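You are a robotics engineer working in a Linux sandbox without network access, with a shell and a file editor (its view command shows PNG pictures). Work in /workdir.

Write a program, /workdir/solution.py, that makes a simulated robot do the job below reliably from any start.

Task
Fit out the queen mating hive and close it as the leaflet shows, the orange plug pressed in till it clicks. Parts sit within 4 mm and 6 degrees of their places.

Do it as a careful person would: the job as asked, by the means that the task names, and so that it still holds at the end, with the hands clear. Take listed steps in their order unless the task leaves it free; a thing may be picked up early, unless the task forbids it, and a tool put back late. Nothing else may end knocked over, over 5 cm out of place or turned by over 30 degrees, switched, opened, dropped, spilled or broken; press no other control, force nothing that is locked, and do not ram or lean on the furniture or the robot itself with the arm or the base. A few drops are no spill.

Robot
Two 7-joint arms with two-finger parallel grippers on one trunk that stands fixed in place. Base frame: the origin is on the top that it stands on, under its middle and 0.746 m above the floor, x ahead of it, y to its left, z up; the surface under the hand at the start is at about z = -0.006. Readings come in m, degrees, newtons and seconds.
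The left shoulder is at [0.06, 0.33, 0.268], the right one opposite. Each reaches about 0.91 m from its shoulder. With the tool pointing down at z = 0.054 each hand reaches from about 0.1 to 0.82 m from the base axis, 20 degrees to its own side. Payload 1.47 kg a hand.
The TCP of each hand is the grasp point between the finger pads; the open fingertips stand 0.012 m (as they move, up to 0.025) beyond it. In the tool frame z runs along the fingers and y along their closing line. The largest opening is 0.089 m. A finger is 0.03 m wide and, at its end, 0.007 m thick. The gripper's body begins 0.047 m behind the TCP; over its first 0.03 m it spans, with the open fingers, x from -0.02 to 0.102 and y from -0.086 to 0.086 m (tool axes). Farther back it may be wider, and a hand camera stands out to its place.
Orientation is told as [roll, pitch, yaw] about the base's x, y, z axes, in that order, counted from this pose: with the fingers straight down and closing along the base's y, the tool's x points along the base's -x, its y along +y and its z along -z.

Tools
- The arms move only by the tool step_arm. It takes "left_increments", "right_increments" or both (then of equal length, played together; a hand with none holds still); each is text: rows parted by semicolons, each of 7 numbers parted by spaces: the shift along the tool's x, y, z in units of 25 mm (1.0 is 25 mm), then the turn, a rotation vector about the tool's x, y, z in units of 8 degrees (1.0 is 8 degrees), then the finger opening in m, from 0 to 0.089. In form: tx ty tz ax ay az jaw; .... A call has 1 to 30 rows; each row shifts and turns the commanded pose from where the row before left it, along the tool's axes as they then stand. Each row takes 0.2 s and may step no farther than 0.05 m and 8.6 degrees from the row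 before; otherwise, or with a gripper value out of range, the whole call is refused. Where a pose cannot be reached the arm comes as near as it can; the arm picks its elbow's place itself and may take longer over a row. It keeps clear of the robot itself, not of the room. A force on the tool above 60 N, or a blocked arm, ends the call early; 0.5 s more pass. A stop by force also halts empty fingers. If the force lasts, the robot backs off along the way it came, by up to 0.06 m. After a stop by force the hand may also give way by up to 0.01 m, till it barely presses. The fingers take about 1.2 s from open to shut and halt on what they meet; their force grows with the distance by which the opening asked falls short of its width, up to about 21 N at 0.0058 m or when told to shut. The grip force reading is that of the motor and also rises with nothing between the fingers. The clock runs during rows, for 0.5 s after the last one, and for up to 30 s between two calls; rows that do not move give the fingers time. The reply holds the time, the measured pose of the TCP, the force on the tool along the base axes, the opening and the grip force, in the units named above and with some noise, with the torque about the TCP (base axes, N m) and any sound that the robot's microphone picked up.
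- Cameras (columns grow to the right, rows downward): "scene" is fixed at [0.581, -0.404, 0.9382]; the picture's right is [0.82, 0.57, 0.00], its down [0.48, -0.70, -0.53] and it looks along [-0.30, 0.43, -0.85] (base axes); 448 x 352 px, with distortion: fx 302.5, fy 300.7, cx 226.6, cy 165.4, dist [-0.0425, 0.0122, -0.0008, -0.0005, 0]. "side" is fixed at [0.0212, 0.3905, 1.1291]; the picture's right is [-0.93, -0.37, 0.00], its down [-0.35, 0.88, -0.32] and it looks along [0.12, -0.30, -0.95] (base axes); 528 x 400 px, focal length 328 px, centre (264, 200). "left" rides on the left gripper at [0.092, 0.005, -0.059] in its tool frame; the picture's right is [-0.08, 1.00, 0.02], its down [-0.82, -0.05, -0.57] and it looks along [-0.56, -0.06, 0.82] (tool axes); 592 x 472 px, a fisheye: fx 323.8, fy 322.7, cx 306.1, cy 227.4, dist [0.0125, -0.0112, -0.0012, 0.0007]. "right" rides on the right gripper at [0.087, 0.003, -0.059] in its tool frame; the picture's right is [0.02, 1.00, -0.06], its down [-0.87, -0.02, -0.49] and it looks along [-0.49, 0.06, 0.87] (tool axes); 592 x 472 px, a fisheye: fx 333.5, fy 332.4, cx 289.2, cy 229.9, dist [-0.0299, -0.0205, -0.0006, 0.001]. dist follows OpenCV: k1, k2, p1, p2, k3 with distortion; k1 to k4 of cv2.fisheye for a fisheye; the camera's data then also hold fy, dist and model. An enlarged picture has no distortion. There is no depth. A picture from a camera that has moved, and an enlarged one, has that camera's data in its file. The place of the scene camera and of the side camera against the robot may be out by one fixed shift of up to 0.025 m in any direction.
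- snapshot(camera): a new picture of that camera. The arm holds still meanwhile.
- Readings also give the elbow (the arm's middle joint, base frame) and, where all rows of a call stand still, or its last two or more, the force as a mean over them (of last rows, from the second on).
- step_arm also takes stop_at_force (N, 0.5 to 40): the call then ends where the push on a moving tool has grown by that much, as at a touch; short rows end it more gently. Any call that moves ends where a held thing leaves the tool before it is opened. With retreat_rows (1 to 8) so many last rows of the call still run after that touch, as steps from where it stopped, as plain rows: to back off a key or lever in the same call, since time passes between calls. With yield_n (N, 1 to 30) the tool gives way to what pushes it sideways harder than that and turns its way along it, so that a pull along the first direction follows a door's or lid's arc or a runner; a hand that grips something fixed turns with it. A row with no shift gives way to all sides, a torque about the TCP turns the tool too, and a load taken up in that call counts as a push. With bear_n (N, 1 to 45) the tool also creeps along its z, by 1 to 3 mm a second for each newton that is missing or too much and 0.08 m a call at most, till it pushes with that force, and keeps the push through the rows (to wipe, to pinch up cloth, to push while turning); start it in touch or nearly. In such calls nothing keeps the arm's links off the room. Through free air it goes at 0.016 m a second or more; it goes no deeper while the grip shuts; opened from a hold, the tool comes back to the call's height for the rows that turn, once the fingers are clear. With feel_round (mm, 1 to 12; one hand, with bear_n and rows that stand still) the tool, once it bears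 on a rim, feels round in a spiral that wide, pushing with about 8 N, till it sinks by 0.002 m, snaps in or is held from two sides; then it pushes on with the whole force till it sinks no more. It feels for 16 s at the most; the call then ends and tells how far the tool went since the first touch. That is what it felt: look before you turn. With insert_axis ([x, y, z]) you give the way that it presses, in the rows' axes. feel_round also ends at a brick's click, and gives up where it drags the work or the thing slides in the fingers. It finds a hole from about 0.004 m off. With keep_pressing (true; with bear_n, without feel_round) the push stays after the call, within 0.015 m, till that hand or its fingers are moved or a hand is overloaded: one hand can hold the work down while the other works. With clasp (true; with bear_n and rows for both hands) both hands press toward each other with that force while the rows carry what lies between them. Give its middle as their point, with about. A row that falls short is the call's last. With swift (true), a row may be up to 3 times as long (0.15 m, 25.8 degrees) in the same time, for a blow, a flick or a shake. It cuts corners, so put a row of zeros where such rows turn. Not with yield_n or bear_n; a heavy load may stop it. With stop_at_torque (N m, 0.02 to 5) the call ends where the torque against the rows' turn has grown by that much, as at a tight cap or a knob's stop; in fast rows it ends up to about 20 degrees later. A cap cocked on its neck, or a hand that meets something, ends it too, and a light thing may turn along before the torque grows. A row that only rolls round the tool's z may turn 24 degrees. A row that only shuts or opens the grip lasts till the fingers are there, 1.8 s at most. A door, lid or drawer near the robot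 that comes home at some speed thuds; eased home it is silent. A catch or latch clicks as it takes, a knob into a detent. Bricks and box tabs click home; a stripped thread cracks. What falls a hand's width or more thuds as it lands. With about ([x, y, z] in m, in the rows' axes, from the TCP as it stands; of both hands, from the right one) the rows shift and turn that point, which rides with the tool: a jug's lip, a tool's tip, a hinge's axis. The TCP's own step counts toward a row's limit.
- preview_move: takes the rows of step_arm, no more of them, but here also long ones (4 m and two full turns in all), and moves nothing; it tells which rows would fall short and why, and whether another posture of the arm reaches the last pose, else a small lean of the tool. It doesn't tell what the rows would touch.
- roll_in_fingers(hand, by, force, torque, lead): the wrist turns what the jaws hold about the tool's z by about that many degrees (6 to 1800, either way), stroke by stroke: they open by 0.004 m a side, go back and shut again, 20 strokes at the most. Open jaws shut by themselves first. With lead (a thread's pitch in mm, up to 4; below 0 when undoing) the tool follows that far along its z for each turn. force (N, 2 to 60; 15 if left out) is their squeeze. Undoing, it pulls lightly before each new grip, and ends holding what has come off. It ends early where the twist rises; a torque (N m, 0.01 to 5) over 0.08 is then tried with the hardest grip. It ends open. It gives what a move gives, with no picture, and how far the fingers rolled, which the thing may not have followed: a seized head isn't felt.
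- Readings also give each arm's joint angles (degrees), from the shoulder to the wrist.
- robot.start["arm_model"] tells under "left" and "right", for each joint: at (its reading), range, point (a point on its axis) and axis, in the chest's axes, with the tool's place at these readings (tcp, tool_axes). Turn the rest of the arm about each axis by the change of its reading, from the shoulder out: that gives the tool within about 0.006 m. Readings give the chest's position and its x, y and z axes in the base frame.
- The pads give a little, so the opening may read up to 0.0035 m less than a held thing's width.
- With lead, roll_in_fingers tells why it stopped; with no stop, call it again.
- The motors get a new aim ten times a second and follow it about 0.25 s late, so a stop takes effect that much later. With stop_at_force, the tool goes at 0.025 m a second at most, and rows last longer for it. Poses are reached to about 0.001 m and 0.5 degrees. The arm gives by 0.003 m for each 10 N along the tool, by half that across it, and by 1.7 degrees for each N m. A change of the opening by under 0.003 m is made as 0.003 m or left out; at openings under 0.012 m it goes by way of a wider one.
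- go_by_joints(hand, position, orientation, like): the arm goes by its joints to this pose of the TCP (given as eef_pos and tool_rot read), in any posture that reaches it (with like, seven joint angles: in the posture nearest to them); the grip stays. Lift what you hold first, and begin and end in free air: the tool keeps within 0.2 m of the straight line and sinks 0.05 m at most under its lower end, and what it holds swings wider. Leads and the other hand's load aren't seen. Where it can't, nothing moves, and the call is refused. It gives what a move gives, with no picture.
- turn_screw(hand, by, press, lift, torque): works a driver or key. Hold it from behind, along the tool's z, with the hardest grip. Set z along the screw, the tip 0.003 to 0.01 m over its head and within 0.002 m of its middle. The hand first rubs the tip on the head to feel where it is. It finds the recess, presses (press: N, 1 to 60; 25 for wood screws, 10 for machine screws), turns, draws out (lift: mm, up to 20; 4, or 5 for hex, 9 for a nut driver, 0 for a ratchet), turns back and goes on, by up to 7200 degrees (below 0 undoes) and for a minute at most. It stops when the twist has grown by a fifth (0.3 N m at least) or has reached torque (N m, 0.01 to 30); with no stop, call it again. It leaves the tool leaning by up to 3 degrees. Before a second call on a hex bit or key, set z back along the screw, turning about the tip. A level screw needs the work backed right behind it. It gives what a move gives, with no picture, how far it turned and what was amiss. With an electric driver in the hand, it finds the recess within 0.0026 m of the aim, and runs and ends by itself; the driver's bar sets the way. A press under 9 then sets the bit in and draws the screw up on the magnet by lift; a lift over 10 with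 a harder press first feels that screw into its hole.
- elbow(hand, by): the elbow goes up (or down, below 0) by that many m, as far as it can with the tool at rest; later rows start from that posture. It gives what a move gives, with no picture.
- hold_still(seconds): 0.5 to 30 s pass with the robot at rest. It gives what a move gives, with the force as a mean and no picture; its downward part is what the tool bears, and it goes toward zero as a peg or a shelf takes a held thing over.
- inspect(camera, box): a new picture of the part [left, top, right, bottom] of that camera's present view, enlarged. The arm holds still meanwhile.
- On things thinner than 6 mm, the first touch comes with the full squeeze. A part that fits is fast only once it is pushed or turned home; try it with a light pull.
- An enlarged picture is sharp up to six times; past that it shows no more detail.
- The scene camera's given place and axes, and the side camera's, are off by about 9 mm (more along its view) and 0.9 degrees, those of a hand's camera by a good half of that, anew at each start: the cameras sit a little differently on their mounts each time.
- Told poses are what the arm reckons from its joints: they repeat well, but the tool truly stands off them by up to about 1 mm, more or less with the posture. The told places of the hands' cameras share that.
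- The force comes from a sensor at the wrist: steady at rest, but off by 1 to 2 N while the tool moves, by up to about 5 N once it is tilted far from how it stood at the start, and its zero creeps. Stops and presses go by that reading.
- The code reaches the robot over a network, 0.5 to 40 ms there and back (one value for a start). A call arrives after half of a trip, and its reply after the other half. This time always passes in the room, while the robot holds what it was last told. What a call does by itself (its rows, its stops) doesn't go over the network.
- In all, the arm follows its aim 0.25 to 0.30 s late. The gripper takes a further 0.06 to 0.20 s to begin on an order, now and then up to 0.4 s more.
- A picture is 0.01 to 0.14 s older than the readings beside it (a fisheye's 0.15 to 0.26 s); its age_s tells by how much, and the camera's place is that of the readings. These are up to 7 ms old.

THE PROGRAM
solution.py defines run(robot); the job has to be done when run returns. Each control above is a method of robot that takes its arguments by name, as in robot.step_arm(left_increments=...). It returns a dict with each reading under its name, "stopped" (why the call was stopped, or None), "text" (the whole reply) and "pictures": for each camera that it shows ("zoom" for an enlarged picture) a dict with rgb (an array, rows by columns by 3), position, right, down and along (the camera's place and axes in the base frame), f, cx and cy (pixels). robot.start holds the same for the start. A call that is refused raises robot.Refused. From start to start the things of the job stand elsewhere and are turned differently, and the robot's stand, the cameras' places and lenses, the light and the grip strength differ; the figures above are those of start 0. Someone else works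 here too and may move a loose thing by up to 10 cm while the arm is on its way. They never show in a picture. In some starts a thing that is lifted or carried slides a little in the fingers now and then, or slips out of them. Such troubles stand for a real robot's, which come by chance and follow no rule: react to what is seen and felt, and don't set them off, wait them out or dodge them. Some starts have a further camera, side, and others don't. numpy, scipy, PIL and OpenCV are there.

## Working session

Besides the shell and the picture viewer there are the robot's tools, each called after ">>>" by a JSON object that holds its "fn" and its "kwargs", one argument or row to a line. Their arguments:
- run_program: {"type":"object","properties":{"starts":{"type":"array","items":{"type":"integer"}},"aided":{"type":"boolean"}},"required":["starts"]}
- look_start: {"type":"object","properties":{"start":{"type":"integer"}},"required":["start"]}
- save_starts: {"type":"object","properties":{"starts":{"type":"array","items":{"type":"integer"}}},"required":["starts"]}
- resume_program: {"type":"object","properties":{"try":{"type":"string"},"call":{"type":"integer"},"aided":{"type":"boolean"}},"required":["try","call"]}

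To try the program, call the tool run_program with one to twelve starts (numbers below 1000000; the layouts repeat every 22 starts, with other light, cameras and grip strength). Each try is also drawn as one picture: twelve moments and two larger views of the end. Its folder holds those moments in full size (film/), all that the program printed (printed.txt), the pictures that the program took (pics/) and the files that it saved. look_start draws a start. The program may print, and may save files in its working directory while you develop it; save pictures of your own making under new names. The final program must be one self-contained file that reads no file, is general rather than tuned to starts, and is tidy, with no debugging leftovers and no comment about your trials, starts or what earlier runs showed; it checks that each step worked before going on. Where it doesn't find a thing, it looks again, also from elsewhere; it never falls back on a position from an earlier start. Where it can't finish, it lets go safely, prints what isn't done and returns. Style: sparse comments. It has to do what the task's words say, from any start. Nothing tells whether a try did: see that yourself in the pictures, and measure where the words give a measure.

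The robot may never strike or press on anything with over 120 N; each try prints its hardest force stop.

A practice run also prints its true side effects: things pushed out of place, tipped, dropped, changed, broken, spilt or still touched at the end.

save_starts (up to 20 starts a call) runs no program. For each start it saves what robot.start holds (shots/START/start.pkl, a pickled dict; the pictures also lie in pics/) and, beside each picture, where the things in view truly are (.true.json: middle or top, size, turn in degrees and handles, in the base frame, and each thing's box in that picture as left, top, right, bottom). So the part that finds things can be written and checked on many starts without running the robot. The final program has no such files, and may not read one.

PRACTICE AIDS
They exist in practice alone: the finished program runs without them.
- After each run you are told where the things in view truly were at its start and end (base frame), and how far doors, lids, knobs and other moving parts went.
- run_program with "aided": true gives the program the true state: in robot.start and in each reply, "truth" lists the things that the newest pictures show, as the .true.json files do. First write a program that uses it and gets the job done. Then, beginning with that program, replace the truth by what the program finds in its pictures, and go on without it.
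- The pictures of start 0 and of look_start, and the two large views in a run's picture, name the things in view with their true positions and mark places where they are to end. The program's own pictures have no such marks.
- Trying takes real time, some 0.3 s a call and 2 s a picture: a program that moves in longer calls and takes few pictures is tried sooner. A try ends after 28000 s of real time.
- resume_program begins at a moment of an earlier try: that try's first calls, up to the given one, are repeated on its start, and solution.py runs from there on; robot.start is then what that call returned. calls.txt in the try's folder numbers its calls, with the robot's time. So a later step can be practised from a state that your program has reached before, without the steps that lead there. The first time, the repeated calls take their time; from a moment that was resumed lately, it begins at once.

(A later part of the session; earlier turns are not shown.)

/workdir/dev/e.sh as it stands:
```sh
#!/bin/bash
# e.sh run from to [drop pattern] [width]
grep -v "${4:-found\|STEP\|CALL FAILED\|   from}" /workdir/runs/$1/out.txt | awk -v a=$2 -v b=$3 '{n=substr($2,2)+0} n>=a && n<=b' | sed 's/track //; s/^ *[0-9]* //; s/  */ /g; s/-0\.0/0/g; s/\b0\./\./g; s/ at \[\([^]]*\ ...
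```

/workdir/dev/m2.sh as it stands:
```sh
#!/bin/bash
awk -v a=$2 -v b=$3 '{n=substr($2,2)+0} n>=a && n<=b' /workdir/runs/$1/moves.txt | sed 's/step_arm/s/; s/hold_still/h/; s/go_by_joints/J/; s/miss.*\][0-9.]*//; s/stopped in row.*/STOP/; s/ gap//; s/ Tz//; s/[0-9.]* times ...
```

```bash
cd /workdir && dev/e.sh 030_start167 263 270; dev/e.sh 030_start167 270 600 | tail -8 | cut -c1-100; dev/m2.sh 030_start167 572 601;  dev/e.sh 030_start167 601 900 | grep RUMM | cut -c1-110; dev/e.sh 030_start165 1165 1215 "found\|frame\|float" | cut -c1-130; dev/m2.sh 030_start160 278 283
```

```text
#263 SAY excluder: the excluder is pinched in the stand
#268 PLAN 4 excluder right to box slant 15/15 drop 5 cost 2.1 pull 12.0 at [-61 -56 130] slant 40
#298 33 excluder .50 d [.1 1.3 .2] [1.4 0 .1] err [-1.3 .3 -1.9] y0.2 t0/0 
#414 34 excluder .47 d [.6 .8 .9] [.5 .2 .2] err [-.2 1.0 .7] y-.3 t1/0 
#417 35 excluder .52 d [.0 0 -.4] [.1 -.3 .1] err [-.2 1.0 .3] y-.3 t1/0 
#533 36 excluder .30 d [.2 -.1 -.8] [.1 .2 .2] err [-.5 .9 1.6] y-.2 t1/1 
#536 37 excluder .50 d [.5 -.2 -1.9] [-.1 -.8 .1] err [.0 .7 -.2] y-.1 t1/1 
#596 SAY excluder: stopped (right hand): the held thing left the tool; the commanded pose is now the
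#597 PLAN 5 excluder right to box slant 15/15 drop 5 cost 1.7 
#600 SAY excluder: the excluder slipped out of the fingers
1978 #572 r h [408 -115 208.7] [0.0 0.4 -7.8] 10.8 0.13 
1988 #573 r h [408 -115 209.1] [0.0 0.3 -6.3] 10.8 0.13 
1989 #574 r s [408 -115 209.1] [2.0 0.2 -9.3] 10.8 0.16 
1992 #575 r h [408 -115 209.3] [1.3 0.2 -9.5] 10.8 0.13 
2002 #576 r h [409 -115 210.3] [0.6 0.4 -7.5] 10.8 0.14 
2003 #577 r s [409 -115 210.4] [0.6 1.5 -11.7] 10.8 0.28 
2005 #578 r h [409 -114 210.7] [0.7 0.0 -12.1] 10.8 0.20 
2016 #579 r h [409 -114 211.3] [0.2 0.5 -10.1] 10.8 0.18 
2026 #580 r h [409 -114 211.8] [0.2 0.2 -7.9] 10.8 0.16 
2037 #581 r h [409 -114 212.2] [0.1 0.0 -6.5] 10.8 0.16 
2038 #582 r s [409 -115 212.3] [0.2 0.6 -8.5] 10.8 0.09 
2040 #583 r h [409 -115 212.4] [-0.3 0.3 -9.2] 10.8 0.08 
2051 #584 r h [408 -115 213.1] [0.6 0.1 -8.2] 10.8 0.13 
2061 #585 r h [408 -115 213.6] [0.5 0.2 -6.7] 10.8 0.13 
2062 #586 r s [409 -115 213.8] [-0.5 0.4 -11.2] 10.8 -0.01 
2064 #587 r h [409 -115 214.0] [0.1 0.3 -12.1] 10.8 0.00 
2075 #588 r h [410 -115 217.4] [0.3 -0.1 -0.1] 10.8 -0.01 
2076 #589 r s [408 -115 219.3] [2.3 -0.5 0.3] 10.8 -0.05 
2078 #590 r h [408 -115 219.2] [2.5 -0.3 0.2] 10.8 -0.04 
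2079 #591 r s [408 -115 234.5] [0.2 -0.2 -0.4] 10.8 -0.03 
2081 #592 r s [407 -115 306.2] [0.6 -0.6 -0.6] 10.8 -0.03 
2084 #593 l s [417 -275 164.8] [1.6 1.5 1.0] 0.0 -0.14 
2086 #594 l s [417 -275 187.1] [1.7 1.4 1.1] 0.0 -0.13 
2087 #595 l s [417 -275 186.1] [1.4 1.3 0.8] 59.9 -0.12 
2090 #596 l J [394 -42 209.3] [-0.8 -1.7 5.2] 60.5 0.01 heard: thud | stopped (right hand)
2091 #597 l s [428 0 205.6] [1.0 3.8 -0.8] 59.9 -0.15 
2093 #598 l J [509 416 316.2] [1.7 0.5 -0.3] 59.9 0.08 
2094 #599 l J [280 645 425.3] [1.3 -0.1 0.1] 59.9 -0.01 
2097 #600 r J FAILED the excluder slipped out of the fingers
2098 #601 l s [280 645 424.9] [1.3 0.1 0.1] 59.9 0.00 
#620 RUMMAGE excluder False views 55-59 top .18 [-258.6 -25.1 42.1] y4.7 t172/70 at [312 71 63] 28s
#666 RUMMAGE excluder False views 68-72 top .20 [23.5 -77.5 22.8] y1.1 t1/70 at [595 19 44] 31s
#683 RUMMAGE excluder False views 73-77 top .25 [-357.9 26.6 23.8] y4.8 t0/70 at [213 123 45] 29s
#701 RUMMAGE excluder False views 78-82 top .01 [-196.5 -208.2 32.3] y0.4 t1/70 at [375 -112 53] 29s
#720 RUMMAGE excluder False views 83-87 top .04 [-169.4 27.9 217.8] y4.3 t3/70 at [402 124 239] 29s
#736 RUMMAGE excluder False views 88-92 top .17 [-436.9 -270.9 33.3] y2.7 t150/70 at [134 -175 54] 29s
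#756 RUMMAGE excluder False views 93-97 top .19 [-86.4 31.1 21.9] y5.0 t1/70 at [485 127 43] 29s
#802 RUMMAGE excluder False views 106-110 top .24 [-357.6 33.7 23.4] y4.9 t0/70 at [213 130 44] 27s
#819 RUMMAGE excluder False views 111-115 top .22 [-4.2 .9 15.5] y0.4 t143/70 at [567 97 36] 27s
#834 RUMMAGE excluder False views 116-120 top .18 [-46.6 -23.1 49.3] y-10.3 t147/70 at [524 73 70] 27s
#852 RUMMAGE excluder True views 121-125 top .42 [-12.2 -1.0 -26.3] y-19.6 t89/70 at [559 95 -5] 26s
#880 RUMMAGE excluder True views 126-130 top .42 [-.4 -.6 -.1] y-9.5 t88/95 at [555 66 -0] 28s
#898 RUMMAGE excluder True views 131-135 top .41 [-.5 -.5 .2] y8.1 t88/95 at [555 66 0] 29s
#1167 108 box .66 d [-.1 .5 0] [0 .0 .0] err [.8 .1 -.6] y-.2 t0/0 
#1167 109 crown board .46 d [.2 .2 -.4] [.0 .2 .3] err [1.2 .5 -.3] y0.1 t0/0 
#1167 STEP 10 plug
#1167 PLAN 12 plug left to crown board slant 45/30 drop 4 cost 2.3 
#1172 110 plug .67 d [1.8 -2.0 .0] [0 0 -4.0] err [-.2 0 -.3] y-31.9 t75/75 
#1175 111 plug .76 d [.3 .8 .0] [0 0 -.7] err [.0 .8 -.3] y-32.6 t75/75 
#1184 CALL FAILED the plug slipped out of the fingers stopped in row 8 (left hand): the held thing left the tool; the commanded po
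#1184 SAY plug: the plug slipped out of the fingers
#1204 RUMMAGE plug True views 107-111 top .67 [-.4 -.3 2.8] y8.2 t178/180 at [216 413 20] 29s
#1204 PLAN 13 NONE
#1212 SAY plug: the plug cannot be gripped where it lay
 489 #278 l inspect [434 -150 163.6] [-0.4 0.1 0.2] 59.9 0.00 
 490 #279 l s [435 -150 162.4] [-0.3 -0.2 0.2] 20.8 0.02 
 493 #280 l s [435 -149 128.2] [-0.6 0.4 1.8] 20.8 0.01 STOP
 494 #281 l h [435 -149 128.2] [-0.4 -0.2 1.0] 20.8 0.02 
 495 #282 l s [435 -149 128.2] [-0.4 -0.1 0.4] 20.8 0.01 
 496 #283 l s [435 -149 162.8] [-0.7 -0.2 0.1] 20.8 0.01 
```

```bash
cd /workdir && ls && wc -l src/*.py && cat src/a_geom.py src/b_shapes.py src/c1_view.py
```

```text
build.sh
dev
out.txt
pics
runs
shots
solution.py
src
start0
view
  107 src/a_geom.py
  159 src/b_shapes.py
  113 src/c1_view.py
  253 src/c2_find.py
  278 src/d_arm.py
  269 src/e_bench.py
  247 src/f_plan.py
  265 src/g_hand.py
   94 src/h_job.py
 1785 total
"""Fits out the queen mating hive and closes it, in the order of the leaflet."""
import copy
import itertools
import re
from collections import namedtuple
from contextlib import contextmanager, suppress
from functools import cache, cached_property, partial

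import cv2
import numpy as np
from scipy import linalg, ndimage, optimize, spatial
from scipy.spatial.transform import Rotation

MM = 0.001
UP = np.array([0.0, 0.0, 1.0])
FINGERS_DOWN = np.diag([-1.0, 1.0, -1.0, 1.0])


class Failed(Exception):
    """A step did not work; it is given up once it has failed so many times in the same way."""
    times = 6


class NoWay(Failed):
    """An arm cannot get to a posture."""
    times = 12


class Jammed(Failed):
    """A part does not come out from between the stand's rails without force."""
    times = 1


class Lost(Failed):
    def __init__(self, thing, how="is not where it was"):
        super().__init__(f"the {thing.name} {how}")
        self.thing = thing


class Gone(Lost):
    """A thing was looked for all over the table in vain."""
    times = 2


class Slipped(Lost):
    """A part has left the fingers; even if it fell into its place, it is taken and set down anew."""


# ---------------------------------------------------------------- poses

def shift(x=0.0, y=0.0, z=0.0):
    pose = np.eye(4)
    pose[:3, 3] = x, y, z
    return pose


def turn(x=0.0, y=0.0, z=0.0):
    pose = np.eye(4)
    pose[:3, :3] = cv2.Rodrigues(np.radians([x, y, z]))[0]
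    return pose


def inv(pose):
    back = np.eye(4)
    back[:3, :3] = pose[:3, :3].T
    back[:3, 3] = -pose[:3, 3] @ pose[:3, :3]
    return back


def squared(pose):
    exact = shift(*pose[:3, 3])
    exact[:3, :3] = Rotation.from_matrix(pose[:3, :3]).as_matrix()
    return exact


def carry(pose, points):
    return np.asarray(points) @ pose[:3, :3].T + pose[:3, 3]


def about(point, rotation):
    return shift(*point) @ rotation @ shift(*-np.asarray(point))


def rotvec(pose):
    return Rotation.from_matrix(pose[:3, :3]).as_rotvec(degrees=True)


def between(start, end, part):
    pose = start @ turn(*part * rotvec(inv(start) @ end))
    pose[:3, 3] += part * (end[:3, 3] - start[:3, 3])
    return pose


def heading(vector):
    return np.degrees(np.arctan2(vector[1], vector[0]))


def lean(pose):
    return np.degrees(np.arccos(np.clip(pose[2, 2], -1, 1)))


def norm(vectors):
    return np.sqrt((np.asarray(vectors) ** 2).sum(-1))


def unit(vectors):
    return vectors / (norm(vectors)[..., None] + 1e-12)
# ---------------------------------------------------------------- shapes, in mm at nominal size

WOOD, BLUE, WHITE, GREY, BROWN, ORANGE, DARK = range(1, 8)


def mirror_x(block):
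    return [block, (-block[1], -block[0], *block[2:])]


def mirror_y(block):
    return [block, (*block[:2], -block[3], -block[2], *block[4:])]


def slab(x, y, low, high, paint):
    return [(-x, x, -y, y, low, high, paint)]


def walls(inner, outer, low, high, paint):
    return (mirror_x((inner[0], outer[0], -outer[1], outer[1], low, high, paint))
            + mirror_y((-inner[0], inner[0], inner[1], outer[1], low, high, paint)))


class Shape:
    """Blocks (x0, x1, y0, y1, z0, z1, paint) and upright rounds (x, y, radius, z0, z1, paint)."""

    def __init__(self, blocks=(), rounds=()):
        self.blocks = np.array(blocks, float).reshape(-1, 7)
        self.rounds = np.array(rounds, float).reshape(-1, 6)
        hulls = [(x - r, x + r, y - r, y + r, low, high) for x, y, r, low, high, _ in rounds]
        hulls = np.vstack([self.blocks[:, :6], np.reshape(hulls, (-1, 6))])
        self.low, self.high = hulls[:, 0::2], hulls[:, 1::2]
        self.height = self.high[:, 2].max()

    def paint(self, points):
        inside = ((points[:, None] > self.blocks[:, 0:6:2]) & (points[:, None] < self.blocks[:, 1:6:2])).all(-1)
        return (inside * self.blocks[:, 6]).max(1)

    @cached_property
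    def creases(self):
        """Points along the outer edges and the borders of paints, each with its direction."""
        found = []
        for block, axis, (i, j) in itertools.product(self.blocks, range(3), np.ndindex(2, 2)):
            low, size, (along, u, v) = block[0:6:2], block[1:6:2] - block[0:6:2], np.roll(np.eye(3), -axis, 0)
            count = max(1, int(size[axis] / 3))
            points = low + size * (np.outer((np.arange(count) + 0.5) / count, along) + i * u + j * v)
            out_u, out_v = (2 * i - 1) * 0.2 * u, (2 * j - 1) * 0.2 * v
            ahead, *beside = (self.paint(points + a * out_u + b * out_v) for a, b in ((1, 1), (1, -1), (-1, 1)))
            shows = ((np.min(beside, 0) == 0) & (np.max(beside, 0) != block[6]) & (ahead != block[6]))
            found.append(np.hstack([points, np.tile(along, (count, 1))])[shows])
        for x, y, radius, low, high, _ in self.rounds:
            angles = np.linspace(0, 2 * np.pi, int(3 * radius), endpoint=False)
            ring = np.column_stack([np.cos(angles), np.sin(angles), 0 * angles])
            found += [np.hstack([radius * ring + [x, y, z], np.cross(UP, ring)]) for z in (low, high)]
        return np.vstack(found)

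    def edges(self, eye):
        found = [self.creases]
        for x, y, radius, low, high, _ in self.rounds:
            swing = np.degrees(np.arccos(min(1, radius / (norm(eye[:2] - [x, y]) + 1e-6))))
            for side in (swing, -swing):
                foot = radius * turn(z=heading(eye[:2] - [x, y]) + side)[:2, 0] + [x, y]
                found.append(np.reshape([(*foot, z, *UP) for z in np.arange(low + 1.5, high - 1, 2)], (-1, 6)))
        return np.vstack(found)

    def hides(self, eye, points):
        rays = points - eye + 1e-9
        near, far = (self.low + 0.2 - eye) / rays[:, None], (self.high - 0.2 - eye) / rays[:, None]
        enter, leave = np.minimum(near, far).max(-1), np.maximum(near, far).min(-1)
        for i, (x, y, radius, *_) in enumerate(self.rounds, len(self.blocks)):
            start, length = eye[:2] - [x, y], norm(rays[:, :2])
            middle = -rays[:, :2] @ start / length ** 2
            half = np.sqrt(np.maximum((radius - 0.2) ** 2 - start @ start + (middle * length) ** 2, 0)) / length
            enter[:, i], leave[:, i] = np.maximum(enter[:, i], middle - half), np.minimum(leave[:, i], middle + half)
        return ((enter < leave) & (enter < 1) & (leave > 0)).any(1)


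FRAME_X = (16, -18, -52, -86)
SPACERS = ((-105, -97.3), (-74.8, -63.1), (-40.9, -29.1), (-6.9, 4.8), (27, 35), (46.8, 105))
BOX = Shape(walls((111.5, 66.5), (118.4, 73.4), 12.8, 124, BLUE) + slab(118.4, 73.4, 0, 12.8, WOOD)
            + mirror_x((102.5, 111.5, -66.5, 66.5, 12.8, 118, WOOD))
            + mirror_y((-102.5, 102.5, 57.4, 66.5, 12.8, 108, WOOD))
            + [block for a, b in SPACERS for block in mirror_y((a, b, 57.4, 66.5, 108, 115.6, WOOD))
               + mirror_y((a + 2.4, b - 2.4, 57.4, 66.5, 115.6, 118, WOOD))]
            + mirror_x((118.4, 130.5, -60, 60, 86, 96, BLUE)) + [(-60, 0, -103.4, -73.4, 0, 10, WOOD)])
FEEDER = Shape(slab(25.3, 55.2, 0, 3, WHITE) + walls((22.4, 52.3), (25.3, 55.2), 3, 97, WHITE)
               + slab(22.4, 4, 3, 103, WHITE))
FLOAT = Shape(slab(19.6, 19.6, 0, 7.7, WOOD), [(0, 0, 6, 7.7, 96, WOOD)])
EXCLUDER = Shape(slab(5, 65.5, 95, 101, WOOD) + slab(5, 56, 87, 95, WOOD) + slab(2, 56, 0, 87, GREY))
FRAME = Shape(slab(10, 65.5, 89, 95, WOOD) + slab(10, 55.7, 81, 89, WOOD) + slab(7, 52, 0, 6, WOOD)
              + mirror_y((-8.9, 8.9, 47, 52, 6, 81, WOOD)) + slab(4, 47, 6, 81, BROWN))
LID = Shape(slab(34, 65.5, 0, 8, WOOD), [(0, 0, 9.8, 8, 30, BROWN)])
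CROWN = Shape(slab(75.5, 65.5, 0, 8, WOOD),
              [(-42, 0, 9.8, 8, 30, BROWN), (42, 0, 9.8, 8, 30, BROWN), (0, 0, 6, 7, 8.01, DARK)])
PLUG = Shape(rounds=[(0, 0, 2.5, 0, 6, WOOD), (0, 0, 4.7, 6, 19.6, WOOD), (0, 0, 5.5, 19.6, 29, ORANGE),
                     (0, 0, 10.8, 29, 44.5, ORANGE)])
ROOF = Shape(walls((121, 76), (129, 83.8), 0, 57.5, WHITE) + slab(129.8, 84.5, 57.5, 59.5, GREY)
             + slab(49.5, 10.3, 59.5, 82, BROWN))
BLOCK = Shape(slab(20, 19, 0, 38, WOOD))
LEAFLET = Shape(slab(216, 155, 0, 1, WHITE))
EASEL = Shape([(-214, 214, z / 1.73 - 72, 120, 0, z, WHITE) for z in range(20, 270, 40)])
STAND = Shape(mirror_x((125.5, 137, -77, 77, 0, 100, WOOD)) + mirror_y((-125.5, 125.5, 56, 69.3, 84, 100, WOOD)))
FOOT = Shape(slab(67, 67, 0, 12, GREY), [(0, 0, 62, 12, 30, WHITE), (0, 0, 50, 30, 150, WHITE)])
TABLE = Shape(slab(2000, 2000, -500, 0, WOOD))
UNSEEN = Shape(slab(2000, 2000, -500, 140, WOOD) + [(600, 2000, -2000, 2000, 0, 290, WOOD)])
FULL_STAND = Shape([(x - 6, x + 6, -77, 77, 95, 100, WOOD) for x in np.linspace(-131, 131, 12)])
HANGING, VAGUE = (EXCLUDER, FRAME), (EASEL, FOOT)


class Thing:
    """A shape at a pose; its host is the stand, box or arm that bears it."""

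    def __init__(self, name, shape, pose, scale=1.0):
        self.name, self.shape, self.pose, self.scale = name, shape, squared(pose), scale * np.ones(3)
        self.score = self.sureness = 0.0
        self.host, self.home, self.pinched, self.missed = None, self.pose, False, []

    def put(self, pose):
        return Thing(self.name, self.shape, pose, self.scale)

    def at(self, x=0.0, y=0.0, z=0.0):
        return self.pose @ shift(*np.array([x, y, z]) * self.scale * MM)

    def world(self, points):
        return carry(self.pose, np.asarray(points) * self.scale * MM)

    def local(self, points):
        return carry(inv(self.pose), points) / (self.scale * MM)

    @property
    def middle(self):
        return self.world((0, 0, self.shape.height / 2))

    @property
    def radius(self):
        return norm(self.outline() - self.middle).max()

    @property
    def bottom(self):
        return self.world(self.shape.creases[:, :3])[:, 2].min()

    def distance(self, points):
        points = self.local(points)[..., None, :]
        gaps = np.maximum(self.shape.low - points, points - self.shape.high) * self.scale * MM
        return (norm(np.maximum(gaps, 0)) + np.minimum(gaps.max(-1), 0)).min(-1)

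    def outline(self):
        ranges = zip(self.shape.low.min(0), self.shape.high.max(0))
        return self.world(list(itertools.product(*[np.linspace(a, b, 3) for a, b in ranges])))

    def edges(self, eye, others=()):
        """The edge points that show from the eye, and their directions."""
        edges = self.shape.edges(self.local(eye))
        points, along = self.world(edges[:, :3]), edges[:, 3:] @ self.pose[:3, :3].T
        for thing in (self, *others):
            rays, towards = unit(points - eye), unit(thing.middle - eye)
            hidden = rays @ towards > (unit(thing.outline() - eye) @ towards).min()
            hidden[hidden] = thing.shape.hides(thing.local(eye), thing.local(points[hidden]))
            points, along = points[~hidden], along[~hidden]
        return points, along
# ---------------------------------------------------------------- pictures

def camera_pose(picture):
    pose = shift(*picture["position"])
    pose[:3, :3] = np.column_stack([picture["right"], picture["down"], picture["along"]])
    return squared(pose)


class Camera:
    """A hand's camera: where it is told to sit on the tool, and how far off that it truly sits."""

    def __init__(self, picture, tool):
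        self.lens = {key: value for key, value in picture.items() if key != "rgb"}
        self.size = np.array(picture["rgb"].shape[1::-1])
        self.mount = inv(tool) @ camera_pose(picture)
        self.pose = np.eye(4)


def project(lens, points):
    if lens.get("model") == "fisheye":
        radius = norm(points[..., :2]) + 1e-12
        angle = np.minimum(np.arctan2(radius, points[..., 2]), 1.4)
        gain = angle * np.polyval([*lens["dist"][::-1], 1], angle ** 2) / radius
    else:
        gain = 1 / np.maximum(points[..., 2], 0.005)
    focal = np.array([lens["f"], lens.get("fy", lens["f"])])
    return points[..., :2] * gain[..., None] * focal + [lens["cx"] - 0.5, lens["cy"] - 0.5]


class View:
    """A picture from a hand's camera; balls are the robot's parts that may be in the way."""

    def __init__(self, camera, picture, balls):
        self.camera, self.lens, self.told = camera, picture, camera_pose(picture)
        rgb = cv2.GaussianBlur(picture["rgb"].astype(np.float32), (0, 0), 0.7)
        self.tone = rgb + 1.5 * (rgb - rgb.mean(2, keepdims=True))
        self.sight = np.where(ndimage.minimum_filter(rgb.max(2), 7, mode="constant") > 4, 9, 0).astype(np.float32)
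        centres = carry(inv(self.pose), balls[:, :3])
        angles = np.linspace(0, 2 * np.pi, 16)[:, None]
        for centre, radius in sorted(zip(centres, balls[:, 3] + 0.004), key=lambda ball: -norm(ball[0])):
            if centre[2] > 0 and norm(centre) > 1.2 * radius:
                across = unit(np.cross(centre, [0, 1, 0])) * radius / np.sqrt(1 - (radius / norm(centre)) ** 2)
                ring = centre + np.cos(angles) * across + np.sin(angles) * np.cross(unit(centre), across)
                cv2.fillConvexPoly(self.sight, project(picture, ring).astype(np.int32), norm(centre) - radius)

    @property
    def pose(self):
        return self.told @ self.camera.pose

    @property
    def eye(self):
        return self.pose[:3, 3]

    def pixels(self, points):
        return project(self.lens, carry(inv(self.pose), points)).astype(np.float32)

    @staticmethod
    def sample(image, pixels):
        rows, columns = (np.clip(pixels[..., 1 - axis], 0, image.shape[axis] - 1).astype(int) for axis in (0, 1))
        return image[rows, columns]

    def shows(self, points, pixels):
        return self.sample(self.sight, pixels) > norm(points - self.eye)

    def covers(self, thing):
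        return self.shows(thing.outline(), self.pixels(thing.outline())).mean() > 0.6

    def without(self, known):
        """The view with the known things' edges left out, and all that is round the leaflet and the arms' feet."""
        view = copy.copy(self)
        view.sight = self.sight.copy()
        for thing in known:
            for pixel in np.rint(self.pixels(thing.edges(self.eye, known)[0])).astype(int).tolist():
                cv2.circle(view.sight, pixel, 25 if thing.shape in VAGUE else 3, 0, -1)
        return view

    def grain(self, blur):
        """The picture's edges, as complex numbers of twice their direction."""
        dy, dx = np.gradient(self.tone, axis=(0, 1)) / (self.tone.mean(2, keepdims=True) + 30)
        double = ((dy - 1j * dx) ** 2).sum(2) * (self.sight > 1)
        return ndimage.gaussian_filter(double / (np.abs(double) + 0.04 ** 2), blur)

    def match(self, grain, points, along):
        """How well edges through these points agree with the grain."""
        pixels = self.pixels(points)
        step = (self.pixels(points + MM * along) - pixels) @ [1, 1j]
        return (self.sample(grain, pixels).conj() * step ** 2).real / (np.abs(step) ** 2 + 0.1)

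    def edges_near(self, thing, others, reach):
        """For each edge point in sight: its normal, the size of a pixel there, and the picture's edges beside it."""
        points, along = thing.edges(self.eye, others)
        pixels, normals = self.pixels(points), np.cross(unit(points - self.eye), along)
        keep = self.shows(points, pixels) & (norm(normals) > 0.3)
        if keep.sum() < 6:
            return None
        points, along, pixels, normals = points[keep], along[keep], pixels[keep], unit(normals[keep])
        along = unit(self.pixels(points + MM * along) - pixels)
        across = along[:, ::-1] * [1, -1]
        size = MM / ((self.pixels(points + MM * normals) - pixels) * across).sum(1)
        count = int(min(reach / np.median(np.abs(size)), 80)) + 5
        steps = np.arange(-count - 0.5, count + 1)
        lines = [cv2.remap(self.tone, (pixels[:, None] + steps[:, None] * across[:, None] + side * along[:, None])
                           .astype(np.float32), None, cv2.INTER_LINEAR, borderMode=cv2.BORDER_REPLICATE)
                 for side in (-1.5, 0, 1.5)]
        light = lines[1].mean((1, 2))[:, None] + 30
        slope, aslant = norm(np.diff(sum(lines), axis=1)) / 3 / light, (lines[2] - lines[0])
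        aslant = norm(aslant[:, 1:-2] + aslant[:, 2:-1]) / 6 / light
        before, here, after = slope[:, :-2], slope[:, 1:-1], slope[:, 2:]
        strength = np.maximum(here - 1.5 * aslant - 0.004, 0) * (here > before) * (here >= after)
        offsets = np.arange(1 - count, count) + (after - before) / np.maximum(4 * here - 2 * before - 2 * after, 1e-6)
        best = np.argsort(-strength, 1)[:, :3 + count // 6]
        strength, offsets = np.take_along_axis(strength, best, 1), np.take_along_axis(offsets, best, 1)
        return points, normals, np.abs(size), offsets * size[:, None], strength / (strength + 0.025)
```

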